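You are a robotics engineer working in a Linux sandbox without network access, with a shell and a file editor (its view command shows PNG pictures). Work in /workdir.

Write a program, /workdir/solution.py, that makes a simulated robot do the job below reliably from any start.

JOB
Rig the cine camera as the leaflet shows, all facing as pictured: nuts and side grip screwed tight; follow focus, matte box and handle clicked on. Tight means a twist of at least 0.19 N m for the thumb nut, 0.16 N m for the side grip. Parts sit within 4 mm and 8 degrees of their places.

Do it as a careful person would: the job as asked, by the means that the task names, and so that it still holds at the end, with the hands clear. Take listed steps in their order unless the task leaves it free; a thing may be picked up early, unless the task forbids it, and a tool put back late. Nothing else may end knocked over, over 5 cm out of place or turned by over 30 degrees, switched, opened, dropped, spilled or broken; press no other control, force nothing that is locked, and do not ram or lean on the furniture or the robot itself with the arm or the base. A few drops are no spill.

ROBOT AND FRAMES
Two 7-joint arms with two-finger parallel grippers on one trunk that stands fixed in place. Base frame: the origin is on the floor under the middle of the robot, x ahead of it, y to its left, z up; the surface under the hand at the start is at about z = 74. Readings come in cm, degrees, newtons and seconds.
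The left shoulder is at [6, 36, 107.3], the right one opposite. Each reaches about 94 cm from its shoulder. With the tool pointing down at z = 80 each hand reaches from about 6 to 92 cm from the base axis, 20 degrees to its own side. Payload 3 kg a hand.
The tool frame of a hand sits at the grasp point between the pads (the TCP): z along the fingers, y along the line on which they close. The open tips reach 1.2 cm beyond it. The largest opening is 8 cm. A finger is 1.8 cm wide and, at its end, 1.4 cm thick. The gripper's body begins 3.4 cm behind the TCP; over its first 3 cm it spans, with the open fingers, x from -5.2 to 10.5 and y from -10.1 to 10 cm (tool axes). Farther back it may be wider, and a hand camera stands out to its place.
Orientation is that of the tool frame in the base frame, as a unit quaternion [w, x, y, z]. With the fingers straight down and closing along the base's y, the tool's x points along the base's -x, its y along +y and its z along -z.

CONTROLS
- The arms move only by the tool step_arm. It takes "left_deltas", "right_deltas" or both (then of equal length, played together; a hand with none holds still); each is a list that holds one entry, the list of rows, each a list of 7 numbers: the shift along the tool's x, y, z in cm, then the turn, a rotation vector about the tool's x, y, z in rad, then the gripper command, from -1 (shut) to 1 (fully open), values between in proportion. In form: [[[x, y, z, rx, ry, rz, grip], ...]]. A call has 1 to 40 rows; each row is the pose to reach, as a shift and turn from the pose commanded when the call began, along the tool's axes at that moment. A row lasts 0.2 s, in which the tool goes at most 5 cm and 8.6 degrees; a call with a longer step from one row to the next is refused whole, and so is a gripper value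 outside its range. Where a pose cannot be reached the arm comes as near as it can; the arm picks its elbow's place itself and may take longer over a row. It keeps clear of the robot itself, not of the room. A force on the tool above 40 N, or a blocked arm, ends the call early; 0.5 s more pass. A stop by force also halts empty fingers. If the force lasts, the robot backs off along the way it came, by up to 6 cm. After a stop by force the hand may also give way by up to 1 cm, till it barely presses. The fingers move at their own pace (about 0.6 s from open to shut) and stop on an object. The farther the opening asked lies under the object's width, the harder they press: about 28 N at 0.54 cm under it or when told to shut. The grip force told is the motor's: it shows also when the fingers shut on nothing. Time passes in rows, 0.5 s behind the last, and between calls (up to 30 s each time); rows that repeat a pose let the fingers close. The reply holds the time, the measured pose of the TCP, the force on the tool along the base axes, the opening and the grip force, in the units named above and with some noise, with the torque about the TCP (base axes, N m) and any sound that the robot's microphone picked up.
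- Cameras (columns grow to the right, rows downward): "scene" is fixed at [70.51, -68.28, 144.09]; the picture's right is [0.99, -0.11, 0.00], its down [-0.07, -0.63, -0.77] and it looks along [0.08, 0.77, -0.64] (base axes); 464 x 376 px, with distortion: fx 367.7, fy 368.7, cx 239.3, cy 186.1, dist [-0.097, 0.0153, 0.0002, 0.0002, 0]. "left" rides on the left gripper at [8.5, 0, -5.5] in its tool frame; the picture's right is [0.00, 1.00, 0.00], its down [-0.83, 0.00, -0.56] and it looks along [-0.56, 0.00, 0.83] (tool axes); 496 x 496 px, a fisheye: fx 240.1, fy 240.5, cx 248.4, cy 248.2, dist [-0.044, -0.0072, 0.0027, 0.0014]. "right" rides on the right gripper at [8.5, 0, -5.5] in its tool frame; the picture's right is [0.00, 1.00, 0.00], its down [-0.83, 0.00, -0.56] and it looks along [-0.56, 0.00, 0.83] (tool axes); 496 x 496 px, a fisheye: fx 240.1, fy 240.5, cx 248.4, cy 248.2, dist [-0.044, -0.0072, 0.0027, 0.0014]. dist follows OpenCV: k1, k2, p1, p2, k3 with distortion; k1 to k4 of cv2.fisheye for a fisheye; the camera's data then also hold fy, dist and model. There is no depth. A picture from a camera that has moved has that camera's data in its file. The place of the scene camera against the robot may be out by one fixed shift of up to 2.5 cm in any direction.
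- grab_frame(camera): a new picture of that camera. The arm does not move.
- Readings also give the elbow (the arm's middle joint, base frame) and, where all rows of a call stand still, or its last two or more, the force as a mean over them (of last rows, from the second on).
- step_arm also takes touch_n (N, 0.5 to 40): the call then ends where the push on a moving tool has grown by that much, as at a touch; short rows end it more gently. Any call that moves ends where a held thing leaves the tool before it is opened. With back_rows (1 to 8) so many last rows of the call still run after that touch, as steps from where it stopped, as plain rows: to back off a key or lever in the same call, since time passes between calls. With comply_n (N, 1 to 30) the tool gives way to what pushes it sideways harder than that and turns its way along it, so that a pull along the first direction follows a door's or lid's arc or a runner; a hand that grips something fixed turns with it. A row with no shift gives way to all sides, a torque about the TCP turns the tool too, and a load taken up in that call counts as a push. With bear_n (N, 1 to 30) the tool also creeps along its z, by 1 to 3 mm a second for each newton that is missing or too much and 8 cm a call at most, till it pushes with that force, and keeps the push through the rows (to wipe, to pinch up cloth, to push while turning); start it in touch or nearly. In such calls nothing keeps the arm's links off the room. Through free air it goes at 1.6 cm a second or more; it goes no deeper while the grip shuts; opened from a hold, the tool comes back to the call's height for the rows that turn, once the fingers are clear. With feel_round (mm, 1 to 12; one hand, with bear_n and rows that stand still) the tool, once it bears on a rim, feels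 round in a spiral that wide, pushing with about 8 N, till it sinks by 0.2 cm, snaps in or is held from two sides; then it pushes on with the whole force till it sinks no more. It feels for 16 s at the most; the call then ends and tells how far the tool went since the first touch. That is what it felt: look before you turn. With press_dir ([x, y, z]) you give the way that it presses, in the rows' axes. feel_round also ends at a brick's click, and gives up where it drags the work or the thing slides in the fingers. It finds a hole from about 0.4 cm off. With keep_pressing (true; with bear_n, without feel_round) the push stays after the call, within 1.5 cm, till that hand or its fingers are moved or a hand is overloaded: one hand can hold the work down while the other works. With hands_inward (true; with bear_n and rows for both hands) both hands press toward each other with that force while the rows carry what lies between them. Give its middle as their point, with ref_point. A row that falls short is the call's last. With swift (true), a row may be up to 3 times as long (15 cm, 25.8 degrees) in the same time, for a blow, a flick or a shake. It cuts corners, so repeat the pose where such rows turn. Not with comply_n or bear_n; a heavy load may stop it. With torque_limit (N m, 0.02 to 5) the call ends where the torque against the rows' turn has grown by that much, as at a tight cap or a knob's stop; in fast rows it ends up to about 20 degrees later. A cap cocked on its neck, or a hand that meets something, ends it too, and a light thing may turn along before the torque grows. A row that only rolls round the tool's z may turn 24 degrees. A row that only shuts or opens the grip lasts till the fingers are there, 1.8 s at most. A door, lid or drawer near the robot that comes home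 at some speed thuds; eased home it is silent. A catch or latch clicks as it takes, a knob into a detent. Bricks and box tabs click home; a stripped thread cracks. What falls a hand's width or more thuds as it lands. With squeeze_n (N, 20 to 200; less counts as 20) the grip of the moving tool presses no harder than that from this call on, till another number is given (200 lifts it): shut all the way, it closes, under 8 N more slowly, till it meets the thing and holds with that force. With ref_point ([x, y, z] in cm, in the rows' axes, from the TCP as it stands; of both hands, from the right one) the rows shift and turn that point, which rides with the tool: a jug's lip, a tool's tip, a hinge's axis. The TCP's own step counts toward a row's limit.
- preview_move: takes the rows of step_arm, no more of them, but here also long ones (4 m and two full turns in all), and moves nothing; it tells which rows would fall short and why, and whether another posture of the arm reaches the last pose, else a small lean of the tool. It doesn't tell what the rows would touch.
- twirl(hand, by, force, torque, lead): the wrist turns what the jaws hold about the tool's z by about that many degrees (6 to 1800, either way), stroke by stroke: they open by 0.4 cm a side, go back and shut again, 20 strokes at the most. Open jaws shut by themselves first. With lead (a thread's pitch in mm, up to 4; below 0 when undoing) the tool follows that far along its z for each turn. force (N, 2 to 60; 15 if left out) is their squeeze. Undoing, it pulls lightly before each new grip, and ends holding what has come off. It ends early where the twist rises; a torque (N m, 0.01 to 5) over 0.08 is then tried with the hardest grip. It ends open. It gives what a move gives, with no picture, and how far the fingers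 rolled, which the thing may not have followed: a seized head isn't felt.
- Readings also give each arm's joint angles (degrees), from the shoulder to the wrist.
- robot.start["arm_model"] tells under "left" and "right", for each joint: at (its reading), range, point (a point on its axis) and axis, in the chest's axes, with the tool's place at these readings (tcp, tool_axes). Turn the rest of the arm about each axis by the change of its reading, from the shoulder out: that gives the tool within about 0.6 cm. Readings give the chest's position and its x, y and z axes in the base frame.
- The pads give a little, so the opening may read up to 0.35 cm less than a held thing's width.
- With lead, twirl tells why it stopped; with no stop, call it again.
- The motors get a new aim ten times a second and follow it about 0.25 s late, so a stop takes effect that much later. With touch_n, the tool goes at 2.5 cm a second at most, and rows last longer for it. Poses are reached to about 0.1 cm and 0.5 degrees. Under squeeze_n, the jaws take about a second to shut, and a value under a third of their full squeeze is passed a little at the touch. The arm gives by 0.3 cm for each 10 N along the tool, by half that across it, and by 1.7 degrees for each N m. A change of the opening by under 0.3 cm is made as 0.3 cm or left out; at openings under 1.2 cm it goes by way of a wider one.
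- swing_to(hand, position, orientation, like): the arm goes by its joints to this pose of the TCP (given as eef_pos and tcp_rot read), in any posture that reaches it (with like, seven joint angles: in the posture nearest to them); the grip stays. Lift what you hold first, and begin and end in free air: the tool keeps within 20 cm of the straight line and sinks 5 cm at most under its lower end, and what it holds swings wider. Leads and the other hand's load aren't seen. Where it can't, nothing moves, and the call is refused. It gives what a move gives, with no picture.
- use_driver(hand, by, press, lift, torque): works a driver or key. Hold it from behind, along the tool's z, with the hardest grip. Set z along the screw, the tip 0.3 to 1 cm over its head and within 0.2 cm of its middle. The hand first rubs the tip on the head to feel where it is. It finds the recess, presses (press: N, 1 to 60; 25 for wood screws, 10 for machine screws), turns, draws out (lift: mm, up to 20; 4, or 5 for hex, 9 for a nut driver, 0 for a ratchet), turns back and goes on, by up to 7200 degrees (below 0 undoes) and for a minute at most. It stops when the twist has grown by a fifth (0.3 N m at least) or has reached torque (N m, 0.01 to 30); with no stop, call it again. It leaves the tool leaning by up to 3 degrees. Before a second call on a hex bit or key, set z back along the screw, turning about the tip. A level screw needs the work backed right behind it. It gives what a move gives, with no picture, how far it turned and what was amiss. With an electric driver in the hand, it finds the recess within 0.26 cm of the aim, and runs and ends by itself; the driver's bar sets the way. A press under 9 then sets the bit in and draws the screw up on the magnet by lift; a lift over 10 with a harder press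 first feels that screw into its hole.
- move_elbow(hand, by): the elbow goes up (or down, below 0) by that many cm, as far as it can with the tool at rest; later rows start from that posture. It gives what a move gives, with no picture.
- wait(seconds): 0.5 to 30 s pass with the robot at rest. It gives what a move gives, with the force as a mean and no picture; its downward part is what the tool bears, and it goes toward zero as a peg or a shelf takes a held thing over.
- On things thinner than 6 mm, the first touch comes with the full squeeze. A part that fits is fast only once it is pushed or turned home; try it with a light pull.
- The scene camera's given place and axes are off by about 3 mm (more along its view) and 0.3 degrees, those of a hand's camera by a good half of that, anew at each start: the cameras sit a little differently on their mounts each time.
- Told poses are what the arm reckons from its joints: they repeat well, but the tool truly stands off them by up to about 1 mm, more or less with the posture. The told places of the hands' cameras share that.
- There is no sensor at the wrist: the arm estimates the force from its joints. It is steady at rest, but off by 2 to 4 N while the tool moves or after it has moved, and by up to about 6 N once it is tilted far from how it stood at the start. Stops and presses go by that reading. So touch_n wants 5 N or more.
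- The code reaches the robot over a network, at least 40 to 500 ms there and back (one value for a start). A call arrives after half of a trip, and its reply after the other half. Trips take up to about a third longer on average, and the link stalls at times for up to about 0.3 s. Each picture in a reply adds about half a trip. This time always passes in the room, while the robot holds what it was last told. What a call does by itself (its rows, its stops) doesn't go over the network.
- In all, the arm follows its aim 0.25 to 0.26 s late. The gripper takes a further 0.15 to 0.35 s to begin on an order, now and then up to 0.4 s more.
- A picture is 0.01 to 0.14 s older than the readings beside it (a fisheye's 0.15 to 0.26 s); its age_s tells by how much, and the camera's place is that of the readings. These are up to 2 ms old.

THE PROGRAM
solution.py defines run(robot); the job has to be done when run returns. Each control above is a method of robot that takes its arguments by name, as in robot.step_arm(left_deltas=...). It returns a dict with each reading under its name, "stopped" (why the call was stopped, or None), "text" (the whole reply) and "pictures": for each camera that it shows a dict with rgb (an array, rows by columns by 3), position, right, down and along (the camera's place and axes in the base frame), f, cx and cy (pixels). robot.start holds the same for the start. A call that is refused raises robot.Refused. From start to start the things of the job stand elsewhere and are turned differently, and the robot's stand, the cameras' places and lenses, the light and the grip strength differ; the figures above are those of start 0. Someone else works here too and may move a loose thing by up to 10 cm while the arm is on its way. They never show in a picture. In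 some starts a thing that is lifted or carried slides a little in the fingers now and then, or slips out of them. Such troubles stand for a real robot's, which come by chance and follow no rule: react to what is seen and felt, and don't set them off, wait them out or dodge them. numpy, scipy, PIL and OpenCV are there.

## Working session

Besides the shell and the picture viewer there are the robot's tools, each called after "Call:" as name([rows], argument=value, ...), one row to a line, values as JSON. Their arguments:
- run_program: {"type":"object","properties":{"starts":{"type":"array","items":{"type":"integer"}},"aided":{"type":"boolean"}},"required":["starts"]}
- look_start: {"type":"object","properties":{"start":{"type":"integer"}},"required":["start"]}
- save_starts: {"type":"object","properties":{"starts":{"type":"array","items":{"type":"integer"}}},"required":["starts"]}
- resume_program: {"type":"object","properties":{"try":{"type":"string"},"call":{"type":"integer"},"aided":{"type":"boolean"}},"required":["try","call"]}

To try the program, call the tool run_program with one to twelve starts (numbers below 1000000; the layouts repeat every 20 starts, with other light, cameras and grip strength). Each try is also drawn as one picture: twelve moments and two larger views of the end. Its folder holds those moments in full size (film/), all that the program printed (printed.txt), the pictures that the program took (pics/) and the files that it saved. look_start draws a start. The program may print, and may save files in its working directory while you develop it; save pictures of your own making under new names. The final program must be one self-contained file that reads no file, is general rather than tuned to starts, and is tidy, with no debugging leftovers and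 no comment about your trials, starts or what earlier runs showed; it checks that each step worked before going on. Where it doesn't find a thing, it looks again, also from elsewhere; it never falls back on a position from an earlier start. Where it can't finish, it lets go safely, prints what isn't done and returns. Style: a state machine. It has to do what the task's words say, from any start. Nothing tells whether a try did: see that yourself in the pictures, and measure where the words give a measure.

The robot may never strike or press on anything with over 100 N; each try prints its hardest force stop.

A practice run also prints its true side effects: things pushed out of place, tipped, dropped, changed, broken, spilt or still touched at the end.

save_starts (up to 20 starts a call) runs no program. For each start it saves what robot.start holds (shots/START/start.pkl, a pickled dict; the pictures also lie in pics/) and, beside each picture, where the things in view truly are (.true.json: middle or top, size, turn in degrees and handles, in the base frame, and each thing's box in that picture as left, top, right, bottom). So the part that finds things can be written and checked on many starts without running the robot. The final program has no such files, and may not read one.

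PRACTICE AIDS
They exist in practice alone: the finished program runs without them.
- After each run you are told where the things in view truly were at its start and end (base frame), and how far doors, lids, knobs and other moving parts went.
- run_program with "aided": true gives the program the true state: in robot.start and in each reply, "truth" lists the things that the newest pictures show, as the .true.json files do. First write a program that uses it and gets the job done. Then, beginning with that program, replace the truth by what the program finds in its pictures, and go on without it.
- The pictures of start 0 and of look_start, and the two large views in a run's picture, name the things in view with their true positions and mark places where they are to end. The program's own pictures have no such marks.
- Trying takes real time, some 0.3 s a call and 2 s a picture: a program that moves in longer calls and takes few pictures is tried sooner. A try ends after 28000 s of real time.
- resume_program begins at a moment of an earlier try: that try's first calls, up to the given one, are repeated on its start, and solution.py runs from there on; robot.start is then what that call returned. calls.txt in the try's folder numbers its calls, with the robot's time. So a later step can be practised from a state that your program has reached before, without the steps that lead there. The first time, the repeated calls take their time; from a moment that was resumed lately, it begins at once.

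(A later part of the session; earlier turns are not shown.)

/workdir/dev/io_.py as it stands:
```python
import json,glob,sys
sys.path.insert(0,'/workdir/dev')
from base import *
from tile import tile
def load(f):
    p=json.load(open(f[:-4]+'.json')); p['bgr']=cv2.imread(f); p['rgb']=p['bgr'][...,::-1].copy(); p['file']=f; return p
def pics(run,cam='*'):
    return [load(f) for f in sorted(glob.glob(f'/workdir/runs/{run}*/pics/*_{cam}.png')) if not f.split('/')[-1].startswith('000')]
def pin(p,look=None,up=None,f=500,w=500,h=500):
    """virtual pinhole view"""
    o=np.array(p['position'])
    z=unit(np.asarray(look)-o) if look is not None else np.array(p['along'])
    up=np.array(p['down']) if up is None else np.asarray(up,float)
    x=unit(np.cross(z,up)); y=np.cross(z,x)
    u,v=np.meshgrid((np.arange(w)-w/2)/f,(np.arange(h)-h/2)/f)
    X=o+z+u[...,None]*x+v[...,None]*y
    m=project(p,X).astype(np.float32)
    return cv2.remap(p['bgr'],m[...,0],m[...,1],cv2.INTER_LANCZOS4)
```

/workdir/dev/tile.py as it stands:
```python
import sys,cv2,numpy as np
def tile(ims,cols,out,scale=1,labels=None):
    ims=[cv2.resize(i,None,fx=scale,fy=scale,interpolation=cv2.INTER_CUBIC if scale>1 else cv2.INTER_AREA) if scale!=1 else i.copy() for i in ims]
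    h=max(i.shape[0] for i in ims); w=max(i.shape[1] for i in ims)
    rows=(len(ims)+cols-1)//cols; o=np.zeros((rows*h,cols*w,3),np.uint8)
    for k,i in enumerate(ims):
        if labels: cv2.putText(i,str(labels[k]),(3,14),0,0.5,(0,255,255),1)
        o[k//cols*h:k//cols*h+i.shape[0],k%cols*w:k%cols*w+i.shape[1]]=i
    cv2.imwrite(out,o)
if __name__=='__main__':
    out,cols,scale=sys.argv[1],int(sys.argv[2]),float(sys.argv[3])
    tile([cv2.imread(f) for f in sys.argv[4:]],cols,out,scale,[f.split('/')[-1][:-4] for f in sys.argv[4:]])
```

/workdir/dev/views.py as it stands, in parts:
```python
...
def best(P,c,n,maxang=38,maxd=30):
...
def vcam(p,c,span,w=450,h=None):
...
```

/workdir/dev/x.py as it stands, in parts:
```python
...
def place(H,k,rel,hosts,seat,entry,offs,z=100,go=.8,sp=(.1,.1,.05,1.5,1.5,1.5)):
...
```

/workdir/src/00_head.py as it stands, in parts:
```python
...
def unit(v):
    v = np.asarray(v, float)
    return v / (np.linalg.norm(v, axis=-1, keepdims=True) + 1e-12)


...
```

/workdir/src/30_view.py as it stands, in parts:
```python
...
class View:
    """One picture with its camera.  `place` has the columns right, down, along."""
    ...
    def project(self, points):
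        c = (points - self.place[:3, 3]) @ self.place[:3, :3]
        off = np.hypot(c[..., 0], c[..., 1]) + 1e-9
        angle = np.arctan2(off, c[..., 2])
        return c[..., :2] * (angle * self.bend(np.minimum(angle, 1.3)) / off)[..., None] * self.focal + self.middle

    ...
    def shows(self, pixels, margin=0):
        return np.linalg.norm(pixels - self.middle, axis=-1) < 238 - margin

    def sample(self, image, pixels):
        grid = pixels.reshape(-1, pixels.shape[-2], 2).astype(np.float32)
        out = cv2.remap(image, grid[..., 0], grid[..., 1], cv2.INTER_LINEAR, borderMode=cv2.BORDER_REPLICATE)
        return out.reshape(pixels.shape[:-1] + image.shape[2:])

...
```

```bash
cd /workdir && cat src/50_arm.py dev/x.py dev/lib.py dev/truth.py
```

```text
# ---------------------------------------------------------------- the arms

class Kinematics:
    """One arm's joints, from the model that the robot gives at the start."""

    def __init__(self, model, chest):
        self.zero = np.radians(model["at"])
        self.limits = np.radians(model["range"])
        self.points = np.array(model["point"], float) + chest
        self.axes = unit(model["axis"])
        self.tool = pose(np.array(model["tcp"]) + chest,
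                         Rotation.from_matrix(np.array(model["tool_axes"], float).T).as_matrix())

    def forward(self, joints):
        """The tool's pose, and each joint's point and axis."""
        turns = Rotation.from_rotvec(self.axes * (joints - self.zero)[:, None]).as_matrix()
        rot, at, points, axes = np.eye(3), np.zeros(3), [], []
        for step, point, axis in zip(turns, self.points, self.axes):
            points.append(rot @ point + at)
            axes.append(rot @ axis)
            rot = rot @ step
            at = points[-1] - rot @ point
        return pose(at, rot) @ self.tool, np.array(points), np.array(axes)

    def solve(self, target, joints, rounds=12):
        """Joint angles for the target by small steps from `joints`, or None."""
        for _ in range(rounds):
            tool, points, axes = self.forward(joints)
            error = twist_between(tool, target) * [1, 1, 1, 30, 30, 30]
            if np.abs(error).max() < 0.1:
                return joints
            jacobian = np.vstack([np.cross(axes, tool[:3, 3] - points).T, 30 * axes.T])
            step = jacobian.T @ np.linalg.solve(jacobian @ jacobian.T + np.eye(6), error)
            joints = joints + step * min(1, 0.4 / np.abs(step).max())
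        return None

    def slack(self, joints):
        """Degrees left to the nearest joint limit; a stretched elbow counts as one."""
        room = np.minimum(joints - self.limits[:, 0], self.limits[:, 1] - joints)
        return min(np.degrees(room.min()), np.degrees(joints[3]) - 38)

    def follow(self, poses, joints, margin=7):
        """The joint angles along a path, or None where it can't be followed."""
        margin = min(margin, self.slack(joints) - 1)
        track = []
        for target in poses:
            joints = self.solve(target, joints)
            if joints is None or self.slack(joints) < margin:
                return None
            track.append(joints)
        return track

    def balls(self, joints):
        """Centres of balls that cover the arm from the shoulder to the wrist."""
        tool, points, _ = self.forward(joints)
        chain = [points[0], points[3], points[4], apply(tool, (0, 0, -22))]
        return np.vstack([np.linspace(a, b, n) for a, b, n in zip(chain, chain[1:], (5, 7, 3))])


def between(start, end, spin=None, step=3.0, degrees=7.0):
    """Evenly spaced poses up to `end`.  `spin` is the turn about the vertical on the way."""
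    spin = spin_between(start, end) if spin is None else spin
    lean = Rotation.from_matrix(turn("z", -spin) @ end[:3, :3] @ start[:3, :3].T).as_rotvec()
    way = end[:3, 3] - start[:3, 3]
    count = int(max(1, np.ceil(np.linalg.norm(way) / step),
                    np.ceil((abs(spin) + np.degrees(np.linalg.norm(lean))) / degrees)))
    return [pose(start[:3, 3] + share * way,
                 turn("z", share * spin) @ Rotation.from_rotvec(share * lean).as_matrix() @ start[:3, :3])
            for share in np.arange(1, count + 1) / count]


def spin_between(start, end):
    _, _, z, w = Rotation.from_matrix(end[:3, :3] @ start[:3, :3].T).as_quat()
    return wrap(2 * np.degrees(np.arctan2(z, w)))


class Link:
    """The robot, with its newest readings."""

    def __init__(self, robot):
        self.robot, self.reading = robot, robot.start

    def call(self, control, **arguments):
        reply = getattr(self.robot, control)(**arguments)
        if "left_eef_pos" in reply:
            self.reading = reply
        return reply


class Hand:
    LENS = np.radians(34.2)
    MOUNT = pose((8.5, 0, -5.5), np.array([[0, -np.cos(LENS), -np.sin(LENS)], [1, 0, 0],
                                           [0, -np.sin(LENS), np.cos(LENS)]]))

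    def __init__(self, link, side):
        self.link, self.side = link, side
        self.arm = Kinematics(link.reading["arm_model"][side], link.reading["chest position"])
        self.aim = self.tool
        self.asked = 8.0
        self.mount = self.MOUNT
        self.load = None

    def read(self, name):
        return self.link.reading[f"{self.side}_{name}"]

    @property
    def tool(self):
        w, x, y, z = self.read("tcp_rot")
        return pose(self.read("eef_pos"), Rotation.from_quat([x, y, z, w]).as_matrix())

    @property
    def joints(self):
        return np.radians(self.read("joint angles"))

    @property
    def opening(self):
        return self.read("grip_width")

    @property
    def force(self):
        return np.array(self.read("wrist_force"))

    def play(self, poses, **options):
        """Send the poses as rows, and keep track of the pose that the arm aims at."""
        for first in range(0, len(poses), 40):
            chunk = poses[first:first + 40]
            steps = [inverse(self.aim) @ p for p in chunk]
            rows = [[*map(float, s[:3, 3]), *map(float, Rotation.from_matrix(s[:3, :3]).as_rotvec()),
                     self.asked / 4 - 1] for s in steps]
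            reply = self.link.call("step_arm", **{f"{self.side}_deltas": [rows]}, **options)
            distance, angle = gap_between(self.tool, chunk[-1])
            astray = reply["stopped"] or "commanded pose" in reply["text"]
            self.aim = self.tool if astray else chunk[-1]
            if reply["stopped"] or distance > 1.5:
                break
        return reply

    def glide(self, target, step=3.0, degrees=7.0, **options):
        return self.play(between(self.aim, target, None, step, degrees), **options)

    def settle(self, target, step=1.5):
        """Go to a pose nearby and come to rest there."""
        for _ in range(3):
            self.play(between(self.aim, target, None, step) + [target])
            if self.aim is target:
                break

    def open_to(self, width, **options):
        self.asked = float(np.clip(width, 0, 8))
        return self.play([self.aim], **options)

    def look(self):
        return self.view(self.link.call("grab_frame", camera=self.side)["pictures"][self.side])

    def view(self, picture):
        view = View(picture)
        view.tool = pose(self.tool[:3, 3], view.place[:3, :3] @ self.MOUNT[:3, :3].T)
        view.place = view.tool @ self.mount
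        view.hand, view.opening = self, self.opening
        return view



SH=dict(base=rod_base(),focus=follow_focus(),camera=cine_camera(),matte=matte_box(),orange=filter_frame(ORANGE),teal=filter_frame(TEAL),battery=battery(),plate=top_plate(),post=cage_post(),nut=thumb_nut(),grip=side_grip(),mic=microphone(),handle=top_handle(),monitor=field_monitor())
SH={k:Shape(v) for k,v in SH.items()}
def say(tag,H,r=None):
    r=r or H.link.reading
    extra=[l for l in r['text'].split('\n') if not l.startswith(('left','right','chest','t:','stopped','stops so'))]
    print(tag,np.round(H.tool[:3,3],2),'F',H.force,'T',H.read('ft_torque'),'w',H.opening,H.read('gripper_force'),(r['stopped'] or '')[:70],extra or '',flush=True)
def top(at,yaw,tilt=0): return pose(at,turn('z',yaw)@turn('y',-tilt)@DOWN)
def setup(robot):
    global link,L,R
    if 'arm_model' not in robot.start: robot.start['arm_model']=ARM
    link=Link(robot); L=Hand(link,'left'); R=Hand(link,'right')
    for H in (L,R):
        H.mount=np.array(MOUNTS[H.side])
        if H.read('gripper_force')>10: H.asked=0
        else: H.asked=H.opening
def tr(*names):
    r=link.call('grab_frame',camera='scene')
    for t in r['truth']:
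        if t['name'] in names: print('   truth',{k:v for k,v in t.items() if k not in('box','size')})
    return r['truth']
def look(H):
    v=H.look(); v.white=np.array([164,152,139] if H is L else [208,186,164],np.float32)
    v.bodies=gripper(L.tool,L.opening)+gripper(R.tool,R.opening); return v
def pp(tag,T):
    e=Rotation.from_matrix(T[:3,:3]).as_euler('xyz',degrees=True); print('  ',tag,np.round(T[:3,3],2),np.round(e,1),flush=True)
def wait(s=1): return link.call('wait',seconds=s)
def up(H,z): H.glide(pose((*H.aim[:2,3],z),H.aim[:3,:3]))
def goto(H,T,z=100,spin=None):
    up(H,z); H.play(between(H.aim,pose((*T[:2,3],z),T[:3,:3]),spin)); H.glide(shifted(T,[0,0,.6])); H.settle(T)
def eye(at,target,roll):
    """tool pose whose camera is at `at`, looking at target; roll = horizontal direction of the fingers' side"""
    z=unit(np.array(target,float)-at); d=np.array([np.cos(np.radians(roll)),np.sin(np.radians(roll)),0]); x=unit(np.cross(d,z)); y=np.cross(z,x)
    return pose(at,np.c_[x,y,z])@inverse(Hand.MOUNT)
ARM={'left': {'at': [16.14, 12.93, 5.04, 97.71, -1.21, 69.41, 21.51], 'range': [[-164.0, 164.0], [-99.0, 99.0], [-164.0, 164.0], [6.0, 174.0], [-164.0, 164.0], [-33.0, 179.0], [-209.0, 119.0]], 'point': [[6.0, 36.0, 0.0], [6.0, 36.0, 0.0], [12.79, 34.03, 30.8], [20.29, 31.11, 28.96], [56.5, 17.04, 23.17], [56.5, 17.04, 23.17], [64.69, 13.82, 12.47]], 'axis': [[0.0, 0.0, -1.0], [0.2781, 0.9606, 0.0], [-0.215, 0.0622, -0.9746], [0.3593, 0.933, -0.0197], [-0.871, 0.3428, 0.3518], [0.3662, 0.9305, 0.0], [0.0, 0.0, 1.0]], 'slides': [False, False, False, False, False, False, False], 'tcp': [64.69, 13.82, 2.47], 'tool_axes': [[-1.0, -0.0005, 0.0], [-0.0005, 1.0, 0.0], [0.0, 0.0, -1.0]]}, 'right': {'at': [-7.52, -10.24, 0.1, 128.73, 0.03, 61.5, -7.45], 'range': [[-164.0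, 164.0], [-99.0, 99.0], [-164.0, 164.0], [6.0, 174.0], [-164.0, 164.0], [-33.0, 179.0], [-209.0, 119.0]], 'point': [[6.0, -36.0, 0.0], [6.0, -36.0, 0.0], [0.43, -35.26, 31.1], [8.48, -36.31, 32.56], [45.85, -41.19, 21.5], [45.85, -41.19, 21.5], [54.58, -42.33, 10.8]], 'axis': [[0.0, 0.0, 1.0], [0.131, 0.9914, 0.0], [-0.1763, 0.0233, 0.9841], [0.1292, 0.9916, -0.0003], [0.8715, -0.1137, -0.477], [0.1295, 0.9916, 0.0001], [0.0003, 0.0001, -1.0]], 'slides': [False, False, False, False, False, False, False], 'tcp': [54.58, -42.32, 0.8], 'tool_axes': [[-1.0, -0.0002, -0.0003], [-0.0002, 1.0, 0.0001], [0.0003, 0.0001, -1.0]]}}
def refit(tag,k,T,vs,sp=(.3,.3,.2,.5,.5,2),others=(),rel=None):
    f=Fit(SH[k],T,vs,np.array(sp),others); pp('%s %s s%.2f n%d'%(tag,k,f.score,f.count),f.place if rel is None else inverse(rel)@f.place); return f.place
def push(H,dist,step=.1,tag='push',**o):
    """go down in small calls and log force"""
    a=H.aim
    for i in range(1,int(round(dist/step))+1):
        T=shifted(a,[0,0,-i*step]); r=H.play([T,T],**o); say('%s %.2f'%(tag,i*step),H,r)
        if r['stopped'] or 'click' in r['text'] or abs(H.force[2])>33: break
MOUNTS={'left': [[0.00027, -0.82732, -0.56173, 8.67601], [1.0, 0.0004, -0.0001, 0.03194], [0.00031, -0.56173, 0.82732, -5.62933], [0.0, 0.0, 0.0, 1.0]], 'right': [[-3e-05, -0.82731, -0.56174, 8.55995], [1.0, -0.00018, 0.00021, -0.10358], [-0.00028, -0.56174, 0.82731, -5.4656], [0.0, 0.0, 0.0, 1.0]]}
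def inspect(H,target,az,dist=17,el=30):
    """camera of H looks at target from azimuth az; fingers below the camera"""
    d=turn('z',az)@np.array([np.cos(np.radians(el)),0,np.sin(np.radians(el))]); at=np.array(target)+dist*d
    z=-d; x=unit(np.cross(z,UP)); y=np.cross(z,x)
    return pose(at,np.c_[x,y,z])@inverse(Hand.MOUNT)
def hover(H,k,rel,seat,B,hosts,lift,sp=(.2,.2,.2,2,2,2),both=True):
    H.settle(shifted(seat,[0,0,lift])@inverse(rel))
    vs=[look(L),look(R)] if both else [look(H)]
    bodies=[(SH[h],T) for h,T in hosts]
    B2=refit('hover',hosts[0][0],hosts[0][1],vs,others=[(SH[k],H.tool@rel)]+bodies[1:]); P=refit('hover',k,H.tool@rel,vs,sp,bodies,rel=B)
    rel=inverse(H.tool)@P; pp('rel',rel); return rel,B2
def pick(H,k,P,g,w,inside=False,z=100):
    G=P@g; H.open_to(w); goto(H,G,z); H.open_to(8 if inside else 0); say('closed '+k,H); rel=inverse(H.tool)@P
    H.glide(shifted(H.aim,[0,0,1]),.5); up(H,z); return rel
def place(H,k,rel,hosts,seat,entry,offs,z=100,go=.8,sp=(.1,.1,.05,1.5,1.5,1.5)):
    B=hosts[0][1]; S=B@seat
    goto(H,shifted(S,[0,0,entry+.7])@inverse(rel),z); say('hover '+k,H)
    v=look(H); bodies=[(SH[h],T) for h,T in hosts]
    B2=refit('own',hosts[0][0],B,[v],(.15,.15,.05,.1,.1,.5),[(SH[k],H.tool@rel)]+bodies[1:]); P=refit('own',k,H.tool@rel,[v],sp,bodies,rel=B2)
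    rel=inverse(H.tool)@P; pp('rel',rel); S=B2@seat; out=[]
    for d in offs:
        T=shifted(S@pose((*d,0)),[0,0,entry+.3])@inverse(rel); H.settle(T); z0=H.tool[2,3]
        r=H.glide(shifted(T,[0,0,-.3-go]),.15,touch_n=8); e=(inverse(S)@H.tool@rel)[:3,3]
        out.append('%s:%.2f(%.2f,%.2f)F%.0f'%(d,entry-e[2],e[0],e[1],np.linalg.norm(H.force)))
        H.glide(shifted(H.aim,[0,0,z0-H.tool[2,3]]))
    print('  ',' '.join(out),flush=True)
    T=shifted(S,[0,0,entry+.3])@inverse(rel); H.settle(T)
    r=H.glide(shifted(S,[0,0,-.6])@inverse(rel),.3,touch_n=8); say('down',H); pp('seat',inverse(B2)@H.tool@rel)
    return rel,B2
OFFS=[(0,0),(.1,0),(-.1,0),(0,.1),(0,-.1),(.2,0),(-.2,0),(0,.2),(0,-.2),(.35,0),(0,-.35)]
def seat_it(H,k,rel,hosts,seat,entry,off=(0,0),z=100,sp=(.1,.1,.05,1.5,1.5,1.5),feel=4,bear=12,hs=(.1,.1,.05,.1,.1,.4)):
    B=hosts[0][1]; S=B@seat
    goto(H,shifted(S,[0,0,entry+.7])@inverse(rel),z); say('hover '+k,H)
    v=look(H); bodies=[(SH[h],T) for h,T in hosts]
    B2=refit('own',hosts[0][0],B,[v],hs,[(SH[k],H.tool@rel)]+bodies[1:]); P=refit('own',k,H.tool@rel,[v],sp,bodies,rel=B2)
    rel=inverse(H.tool)@P; pp('rel',rel); S=B2@seat@pose((*off,0))
    H.settle(shifted(S,[0,0,entry+.3])@inverse(rel))
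    r=H.glide(shifted(S,[0,0,-.6])@inverse(rel),.3,touch_n=7); say('down',H); E=inverse(B2)@H.tool@rel; pp('at',E)
    if E[2,3]-seat[2,3]>0.17:
        t0=H.link.reading['t']; r=H.play([H.aim]*2,feel_round=feel,bear_n=bear); print('   ',r['text'].split('\n')[-3:],'dt',r['t']-t0); say('felt',H); H.aim=H.tool; pp('at',inverse(B2)@H.tool@rel)
    return rel,B2
import glob,json,sys,pickle,time
sys.path.insert(0,'/workdir/dev')
import io_, views
from tile import tile
for _f in sorted(glob.glob('/workdir/src/*.py')):
    exec(compile(open(_f).read(),_f,'exec'))
def overlay(v,bodies,c,span,w=450,g=0.6,others=(),col=(0,255,0)):
    p=dict(position=v.place[:3,3],right=v.place[:3,0],down=v.place[:3,1],along=v.place[:3,2],f=v.focal[0],fy=v.focal[1],cx=v.middle[0],cy=v.middle[1],dist=v.dist,model='fisheye',bgr=np.clip(v.rgb[...,::-1],0,255).astype(np.uint8))
    im,q=views.vcam(p,c,span,w); im=views.gam(im,g)
    for i,(s,T) in enumerate(bodies):
        o=Outline(v,s,T,[b for j,b in enumerate(bodies) if j!=i]+list(others),most=1500)
        for u in io_.project(q,apply(T,o.points)):
            if np.abs(u).max()<2000: cv2.circle(im,(int(u[0]*8),int(u[1]*8)),6,col,-1,cv2.LINE_AA,3)
    return im
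exec(open('/workdir/dev/truth.py').read())
def truth_of(i):
    th=[]
    for c in ['scene','left','right']:
        for t in json.load(open(f'/workdir/shots/{i}/pics/000_{c}.true.json'))['things']:
            t.pop('box',None)
            if t not in th: th.append(t)
    return true_poses(th)
SH=dict(base=rod_base(),focus=follow_focus(),camera=cine_camera(),matte=matte_box(),orange=filter_frame(ORANGE),teal=filter_frame(TEAL),battery=battery(),plate=top_plate(),post=cage_post(),nut=thumb_nut(),grip=side_grip(),mic=microphone(),handle=top_handle(),monitor=field_monitor())
SH={k:Shape(v) for k,v in SH.items()}
# dev only: poses from the practice truth
TRUE_NAMES={'rod base':'base','cine camera':'camera','orange filter frame':'orange','teal filter frame':'teal','brick battery':'battery','top plate':'plate','cage post':'post','camera microphone':'mic','field monitor':'monitor','follow focus':'focus','matte box':'matte','thumb nut':'nut','side grip':'grip','top handle':'handle'}
TRUE_CENTRE={'base':(0.15,-1.8,6.5),'camera':(-2.68,-0.03,3.5),'orange':(0,0,5.2),'teal':(0,0,5.2),'battery':(0,0,3.6),'plate':(0,0,0.9),'post':(0,0,3.6),'mic':(-0.15,0,2.0),'monitor':(0,0,3.6),'focus':(0,-1.6,2.63),'matte':(0.05,0,5.3),'nut':(0,0,0.75),'grip':(0,0,4.4),'handle':(-2.93,0,3.0)}
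def true_poses(things):
    out=[]
    for t in things:
        k=TRUE_NAMES.get(t['name'])
        if k: out.append((k,pose(t['centre'],turn('z',t['yaw']))@pose(-np.array(TRUE_CENTRE[k])),t['tilt']))
    return out
```

```bash
cd /workdir && ls v pics runs/003_start14 runs/018_start20 runs/018_start20/* | head -120; cat dev/views.py dev/io_.py dev/tile.py dev/e8.py dev/t1.py dev/t2.py dev/tmount.py; nproc; free -g
```

```text
runs/018_start20/calls.txt
runs/018_start20/film.png
runs/018_start20/log.pkl
runs/018_start20/printed.txt
runs/018_start20/solution.py

pics:

runs/003_start14:
calls.txt
film
film.png
pics
printed.txt
solution.py

runs/018_start20:
calls.txt
film
film.png
log.pkl
pics
printed.txt
solution.py

runs/018_start20/film:
00_0s.png
01_0s.png
02_0s.png
03_6s.png
04_6s.png
05_6s.png
06_6s.png
07_6s.png
08_6s.png
09_10s.png
10_10s.png
11_10s.png

runs/018_start20/pics:
000_left.json
000_left.png
000_right.json
000_right.png
000_scene.json
000_scene.png
002_left.json
002_left.png
003_right.json
003_right.png
005_left.json
005_left.png
006_right.json
006_right.png
009_left.json
009_left.png
010_right.json
010_right.png
012_left.json
012_left.png
013_right.json
013_right.png

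v:
a.png
b.png
c.png
l0.png
l1.png
l2.png
sc0.png
sc12.png
sc18.png
sc6.png
from io_ import *
def best(P,c,n,maxang=38,maxd=30):
    out=[]
    for k,p in enumerate(P):
        v=np.asarray(c)-p['position']; d=np.linalg.norm(v); a=np.degrees(np.arccos(v@p['along']/d))
        if a<maxang and d<maxd: out.append((d*(1+(a/40)**2),k,v/d))
    out.sort(key=lambda t:t[0]); sel=[]
    for s,k,v in out:
        if all(v@w<np.cos(np.radians(22)) for _,w in sel): sel.append((k,v))
    return [k for k,_ in sel[:n]]
def vcam(p,c,span,w=450,h=None):
    h=h or w
    o=np.array(p['position']); z=unit(np.asarray(c)-o); up=np.array([0,0,1.]) if abs(z[2])<0.97 else np.array(p['down'])
    x=unit(np.cross(z,up)); y=np.cross(z,x); f=w*np.linalg.norm(np.asarray(c)-o)/span
    u,v=np.meshgrid((np.arange(w)-w/2)/f,(np.arange(h)-h/2)/f)
    m=project(p,o+z+u[...,None]*x+v[...,None]*y).astype(np.float32)
    im=cv2.remap(p['bgr'],m[...,0],m[...,1],cv2.INTER_CUBIC)
    q=dict(position=o,right=x,down=y,along=z,f=f,fy=f,cx=w/2,cy=h/2,dist=[0]*5,model='radial')
    return im,q
def gam(im,g=0.65): return ((im/255.)**g*255).astype(np.uint8)
def sheet(P,c,span,out,n=6,w=450,cols=3,g=0.65,ks=None,**kw):
    ks=ks or best(P,c,n,**kw); tile([gam(vcam(P[k],c,span,w)[0],g) for k in ks],cols,out,labels=ks); return ks
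def tri(P,c,span,ks,pts,org,yaw,w=450,cols=3,k0=0):
    Q=[vcam(P[k],c,span,w)[1] for k in ks]
    for name,obs in pts.items():
        A=np.zeros((3,3)); b=np.zeros(3); L=[]
        for u,v in obs:
            j=int(v//w)*cols+int(u//w)-k0; q=Q[j]; d=rays(q,(u%w,v%w)); M=np.eye(3)-np.outer(d,d); A+=M; b+=M@q['position']; L.append((M,q['position']))
        X=np.linalg.solve(A,b); e=max(np.linalg.norm(M@(X-o)) for M,o in L)
        print('%-14s'%name,np.round((X-org)@Rz(yaw),2),'e%.2f'%e)
import json,glob,sys
sys.path.insert(0,'/workdir/dev')
from base import *
from tile import tile
def load(f):
    p=json.load(open(f[:-4]+'.json')); p['bgr']=cv2.imread(f); p['rgb']=p['bgr'][...,::-1].copy(); p['file']=f; return p
def pics(run,cam='*'):
    return [load(f) for f in sorted(glob.glob(f'/workdir/runs/{run}*/pics/*_{cam}.png')) if not f.split('/')[-1].startswith('000')]
def pin(p,look=None,up=None,f=500,w=500,h=500):
    """virtual pinhole view"""
    o=np.array(p['position'])
    z=unit(np.asarray(look)-o) if look is not None else np.array(p['along'])
    up=np.array(p['down']) if up is None else np.asarray(up,float)
    x=unit(np.cross(z,up)); y=np.cross(z,x)
    u,v=np.meshgrid((np.arange(w)-w/2)/f,(np.arange(h)-h/2)/f)
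    X=o+z+u[...,None]*x+v[...,None]*y
    m=project(p,X).astype(np.float32)
    return cv2.remap(p['bgr'],m[...,0],m[...,1],cv2.INTER_LANCZOS4)
import sys,cv2,numpy as np
def tile(ims,cols,out,scale=1,labels=None):
    ims=[cv2.resize(i,None,fx=scale,fy=scale,interpolation=cv2.INTER_CUBIC if scale>1 else cv2.INTER_AREA) if scale!=1 else i.copy() for i in ims]
    h=max(i.shape[0] for i in ims); w=max(i.shape[1] for i in ims)
    rows=(len(ims)+cols-1)//cols; o=np.zeros((rows*h,cols*w,3),np.uint8)
    for k,i in enumerate(ims):
        if labels: cv2.putText(i,str(labels[k]),(3,14),0,0.5,(0,255,255),1)
        o[k//cols*h:k//cols*h+i.shape[0],k%cols*w:k%cols*w+i.shape[1]]=i
    cv2.imwrite(out,o)
if __name__=='__main__':
    out,cols,scale=sys.argv[1],int(sys.argv[2]),float(sys.argv[3])
    tile([cv2.imread(f) for f in sys.argv[4:]],cols,out,scale,[f.split('/')[-1][:-4] for f in sys.argv[4:]])
import pickle
def run(robot):
    setup(robot); out=[('start',{k:v for k,v in robot.start.items()})]
    for a,b in (((50,38),(50,-12)),((50,12),(50,-38)),((68,12),(68,-38)),((68,38),(68,-12))):
        P=[between(H.aim,top((*p,103),0),None,4.5) for H,p in ((L,a),(R,b))]; n=max(map(len,P))+1
        rows={}
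        for H,ps in zip((L,R),P):
            ps=ps+[ps[-1]]*(n-len(ps)); st=[inverse(H.aim)@p for p in ps]; H.aim=ps[-1]
            rows[H.side+'_deltas']=[[[*map(float,s[:3,3]),*map(float,Rotation.from_matrix(s[:3,:3]).as_rotvec()),1] for s in st]]
        r=link.call('step_arm',**rows)
        for H in (L,R): out.append((H.side,r,link.call('grab_frame',camera=H.side)))
    pickle.dump(out,open('log.pkl','wb'))
from lib import *
for d in sorted(glob.glob('runs/018_*')):
    L=pickle.load(open(d+'/log.pkl','rb')); seen={}
    for e in L[1:]:
        for t in e[2]['truth']:
            if t['name'] not in TRUE_NAMES: seen[t['name']]=t
            elif t['tilt']>1: seen[t['name']]=t
    print(d[-2:],'; '.join('%s %s %s %s'%(k[-12:],t['centre'],t['yaw'],t['tilt'] or '') for k,t in sorted(seen.items()) if k in TRUE_NAMES or 'tray' in k or 'leaf' in k))
print({k:t['size'] for k,t in seen.items()})
from lib import *
P=io_.pics('004')
ims=[]
for c,span in (((57,25.5,74.6),36),((57,-35.5,74.6),36)):
    for k in views.best(P,c,3,maxang=30,maxd=45): ims.append(views.gam(views.vcam(P[k],c,span,520)[0],.7))
tile(ims,3,'v/a.png')
from lib import *
class FakeLink:
    def __init__(s,S): s.reading=S
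def jaws(opening):
    out=[]
    for side in BOTH:
        for s in finger(side)[:3]:
            out.append(Solid((s.corners+[0,side*opening/2,0]).reshape(2,4,3),s.paint))
    return Shape(out,0.1)
O=pickle.load(open('dev/col1.pkl','rb')); W={(o[0],o[1]):o[2] for o in O}
E0=[];E1=[]
for i in range(20):
    S=io_.start(i); tr=truth_of(i)
    for side in('left','right'):
        H=Hand(FakeLink(S),side); v=H.view(S['pictures'][side]); v.white=W[i,side]
        f=Fit(jaws(H.opening),np.eye(4),[v.moved(inverse(v.tool))],np.array([.2,.2,.2,.17,.17,.17]))
        res=[]
        for cal in (0,1):
            if cal: H.mount=inverse(f.place)@H.MOUNT; v=H.view(S['pictures'][side]); v.white=W[i,side]
            e=[]
            for k,T,t in tr:
                c=apply(T,SH[k].centre); d=c-v.place[:3,3]
                if t>1 or k in('plate','matte') or unit(d)@v.place[:3,2]<0.8 or np.linalg.norm(d)>50: continue
                g=Fit(SH[k],T,[v],np.array([.3,.3,.001,.01,.01,.5]),[(SH[a],b) for a,b,_ in tr if b is not T]+gripper(v.tool,8))
                if g.score>0.35: e.append(g.place[:2,3]-T[:2,3])
            res.append(np.mean(e,0) if e else np.zeros(2)*np.nan)
        E0.append(res[0]);E1.append(res[1])
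        print(i,side,'%.2f'%f.score,np.round(twist_between(np.eye(4),f.place)*[1,1,1,57,57,57],2),np.round(f.error[:3],3),np.round(res[0],2),np.round(res[1],2),len(e))
print(np.nanmean(E0,0),np.nanstd(E0,0),np.nanmean(E1,0),np.nanstd(E1,0))
2
               total        used        free      shared  buff/cache   available
Mem:               3           0           3           0           0           3
Swap:              0           0           0
```

View /workdir/start0/pics/000_scene.png

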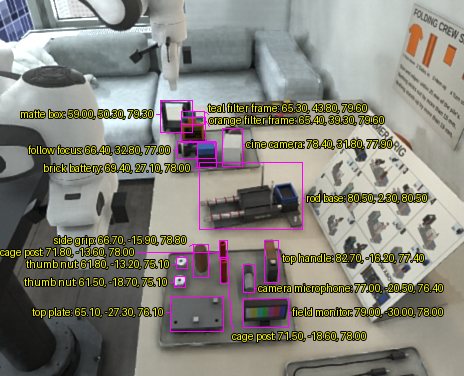

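```bash
cd /workdir && python3 dev/tile.py v/a.png 4 0.8 $(ls runs/018_start29/pics/0{02,03,05,06,09,10,12,13}_*.png) && python3 dev/t1.py; cat shots/0/pics/000_scene.true.json | head -c 1500
```

```text
20 
22 
23 top plate [58.0, -52.5, 76.0] 87.0 17
24 
28 top plate [51.1, -32.9, 75.8] 6.0 10
29 follow focus [43.2, 36.0, 75.5] 73.0 102
30 
32 matte box [67.5, 44.0, 76.6] -80.0 90; top plate [60.4, -49.0, 75.7] -71.0 10
33 top plate [54.7, -48.4, 75.8] -123.0 10
35 
38 follow focus [59.1, 40.2, 76.0] -10.0 90
39 top plate [51.1, -40.5, 76.1] -21.0 2
{'top plate': [7.0, 10.6, 1.8]}
{"time_s": 0.0, "things": [{"name": "rod base", "centre": [80.5, 2.3, 80.5], "size": [26.5, 14.5, 13.1], "yaw": 7.0, "tilt": 0, "foot_top_z": [74.0, 87.1], "box": [199, 162, 302, 229]}, {"name": "cine camera", "centre": [78.4, 31.8, 77.9], "size": [13.4, 5.6, 7.0], "yaw": -101.0, "tilt": 0, "foot_top_z": [74.4, 81.4], "box": [222, 128, 242, 166]}, {"name": "orange filter frame", "centre": [65.4, 39.3, 79.6], "size": [0.6, 7.6, 10.4], "yaw": -90.0, "tilt": 0, "foot_top_z": [74.4, 84.8], "box": [181, 117, 205, 142]}, {"name": "teal filter frame", "centre": [65.3, 43.8, 79.6], "size": [0.6, 7.6, 10.4], "yaw": -90.0, "tilt": 0, "foot_top_z": [74.4, 84.8], "box": [181, 111, 204, 124]}, {"name": "brick battery", "centre": [69.4, 27.1, 78.0], "size": [3.8, 5.4, 7.2], "yaw": -90.0, "tilt": 0, "foot_top_z": [74.4, 81.6], "box": [197, 142, 216, 167]}, {"name": "top plate", "centre": [65.1, -27.3, 76.1], "size": [7.0, 10.6, 1.8], "yaw": -93.0, "tilt": 0, "foot_top_z": [75.2, 77.0], "box": [170, 296, 223, 331]}, {"name": "cage post", "centre": [71.8, -13.6, 78.0], "size": [1.6, 1.6, 7.2], "yaw": -93.0, "tilt": 0, "foot_top_z": [74.4, 81.6], "box": [219, 240, 227, 259]}, {"name": "cage post", "centre": [71.5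, -18.6, 78.0], "size": [1.6, 1.6, 7.2], "yaw": -93.0, "tilt": 0, "foot_top_z": [74.4, 81.6], "box": [220, 257, 228, 283]}, {"name": "camera microphone", "centre": [77.0, -20.5, 76.4], "size": [6.6, 2.3, 4.0], "yaw": -93.0, "tilt": 0, "foot_top_z": [74.4, 78.3], "box": [243, 264, 254, ls: cannot access 'runs/018_start29/pics/005_*.png': No such file or directory
ls: cannot access 'runs/018_start29/pics/012_*.png': No such file or directory
```

View /workdir/v/a.png

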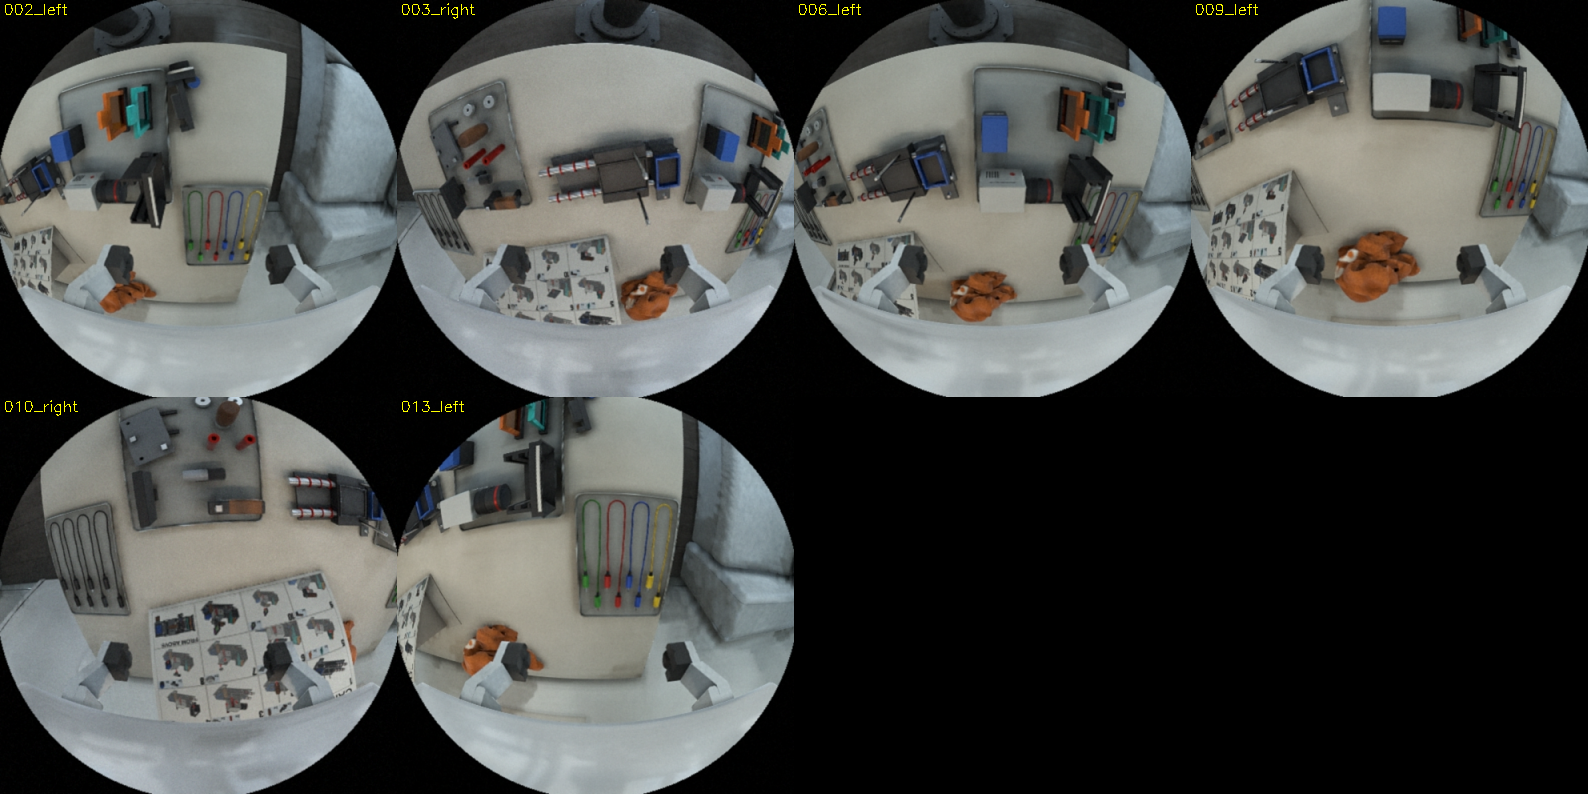

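```bash
cd /workdir && cat > dev/t3.py <<'E'
from lib import *
ims=[]
X,Y=np.meshgrid(np.arange(20,115,.33),np.arange(80,-80,-.33),indexing='ij')
P=np.stack([X,Y,np.full_like(X,74)],-1)[::-1]
for d in sorted(glob.glob('runs/018_*')):
    L=pickle.load(open(d+'/log.pkl','rb')); acc=np.zeros(P.shape); best=np.full(P.shape[:2],-1.)
    for side,r,g in L[1:]:
        v=View(g['pictures'][side]); px=v.project(P); im=v.sample(v.rgb,px)
        dd=unit(P-v.place[:3,3]); q=-dd[...,2]*v.shows(px,10)*(px[...,1]<370)
        m=q>best; acc[m]=im[m]; best[m]=q[m]
    ims.append(np.clip(acc[...,::-1],0,255).astype(np.uint8))
tile(ims,3,'v/a.png',1,[d[-2:] for d in sorted(glob.glob('runs/018_*'))])
E
python3 dev/t3.py
```

```text
(no output)
```

View /workdir/v/a.png

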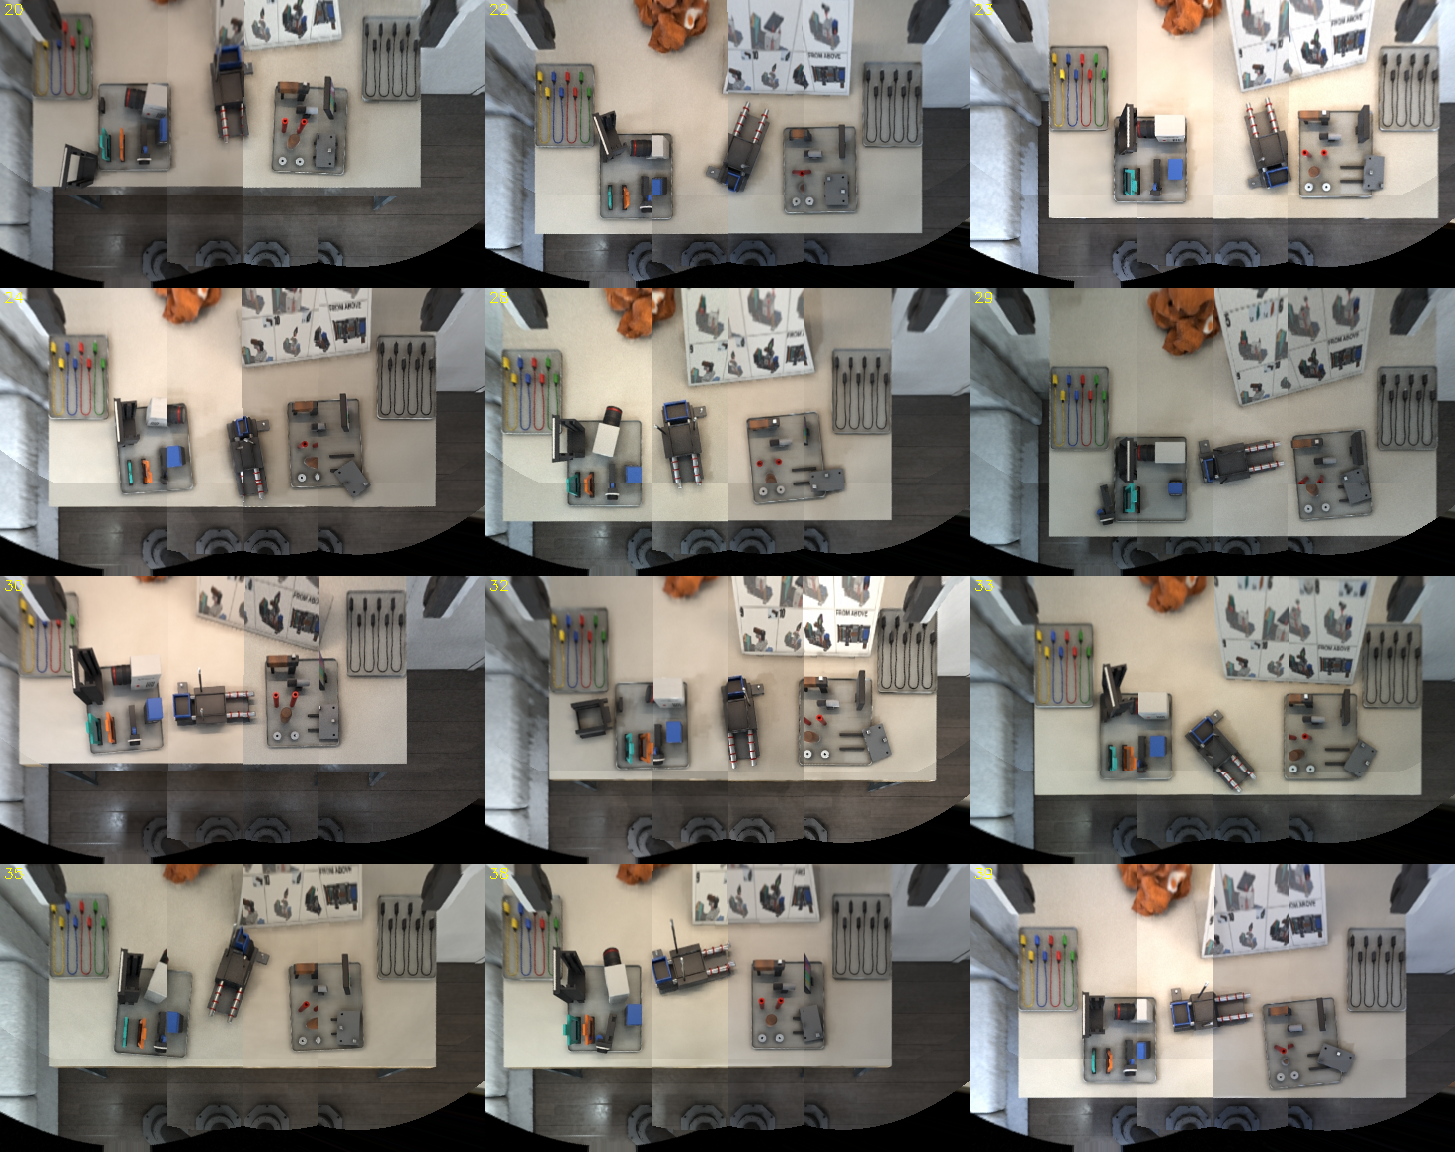

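```bash
cd /workdir && cat > dev/t2.py <<'E'
from lib import *
P=io_.pics('004')
ims=[]
for c,span,n in (((54,17.23,78),11,6),((50,31.5,79.5),15,3),((56.5,-29.5,78),12,3)):
    for k in views.best(P,c,n,maxang=40,maxd=32): 
        im=views.gam(views.vcam(P[k],c,span,370)[0],.6); d=np.array(P[k]['position'])-c
        cv2.putText(im,'az %d'%np.degrees(np.arctan2(d[1],d[0])),(5,15),0,.5,(0,255,255)); ims.append(im)
tile(ims,4,'v/a.png')
E
python3 dev/t2.py; ls runs/003_start14/pics
```

```text
000_left.json
000_left.png
000_right.json
000_right.png
000_scene.json
000_scene.png
003_right.json
003_right.png
006_right.json
006_right.png
008_right.json
008_right.png
010_right.json
010_right.png
013_right.json
013_right.png
016_right.json
016_right.png
019_right.json
019_right.png
021_right.json
021_right.png
023_right.json
023_right.png
027_right.json
027_right.png
029_right.json
029_right.png
032_right.json
032_right.png
034_right.json
034_right.png
```

View /workdir/v/a.png

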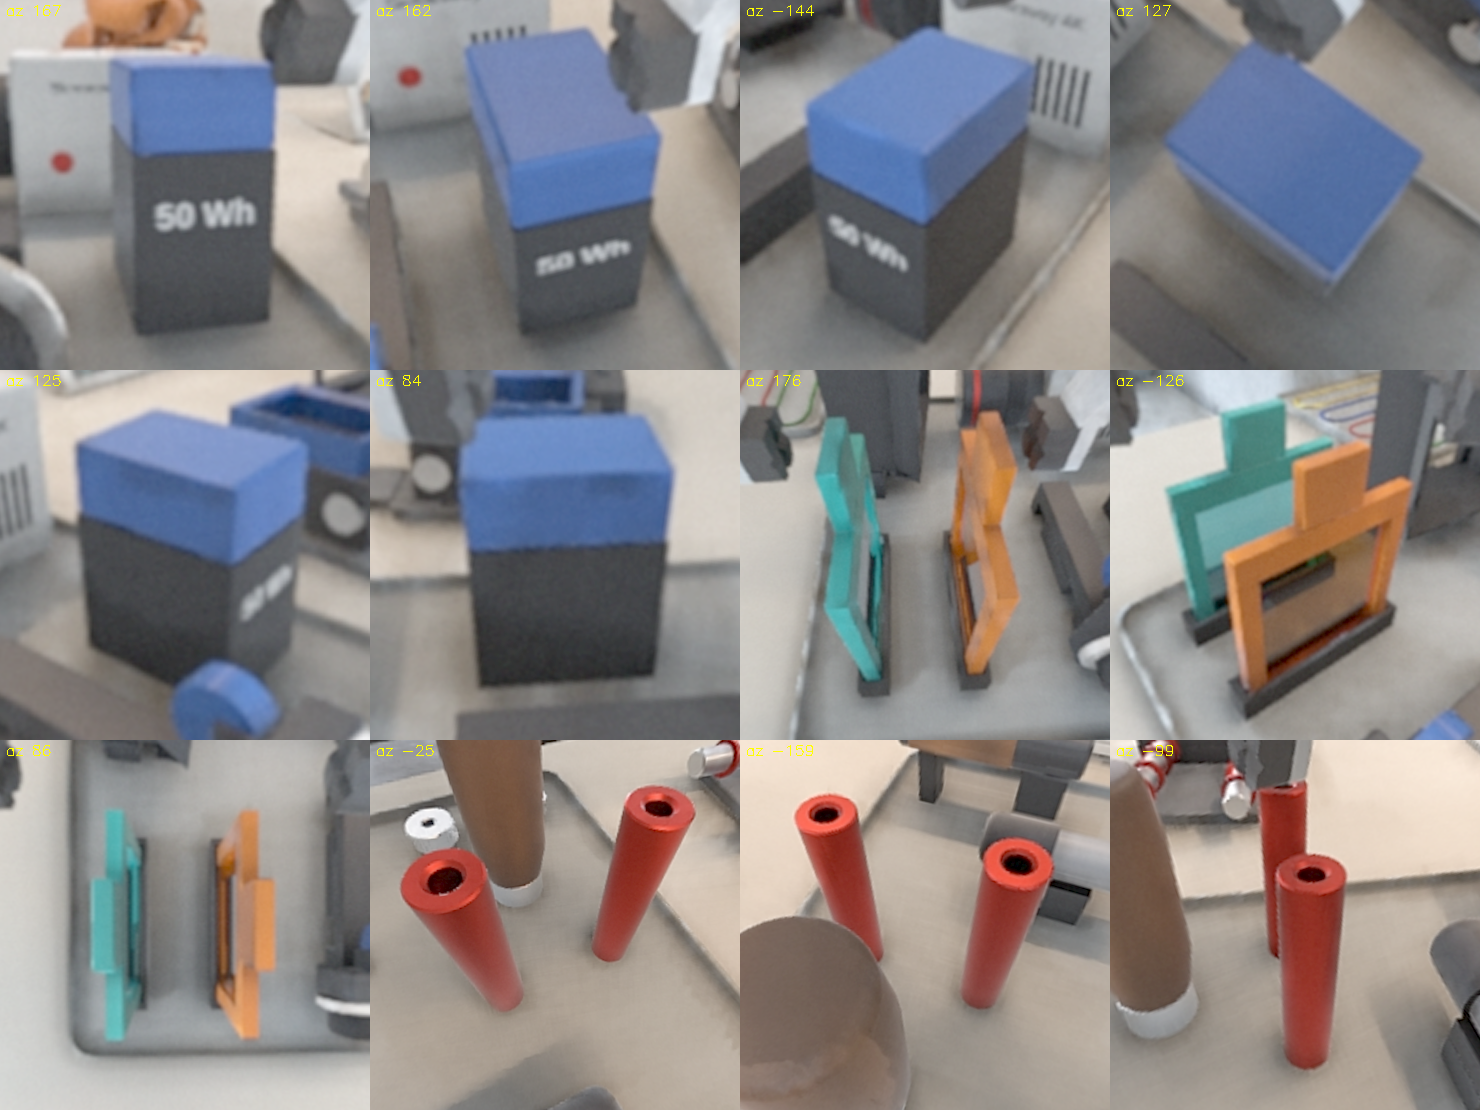

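```bash
cd /workdir && python3 dev/tile.py v/a.png 5 0.6 runs/003_start14/pics/0{03,06,08,10,13,16,19,21,23,27,29,32,34}_right.png
```

```text
(no output)
```

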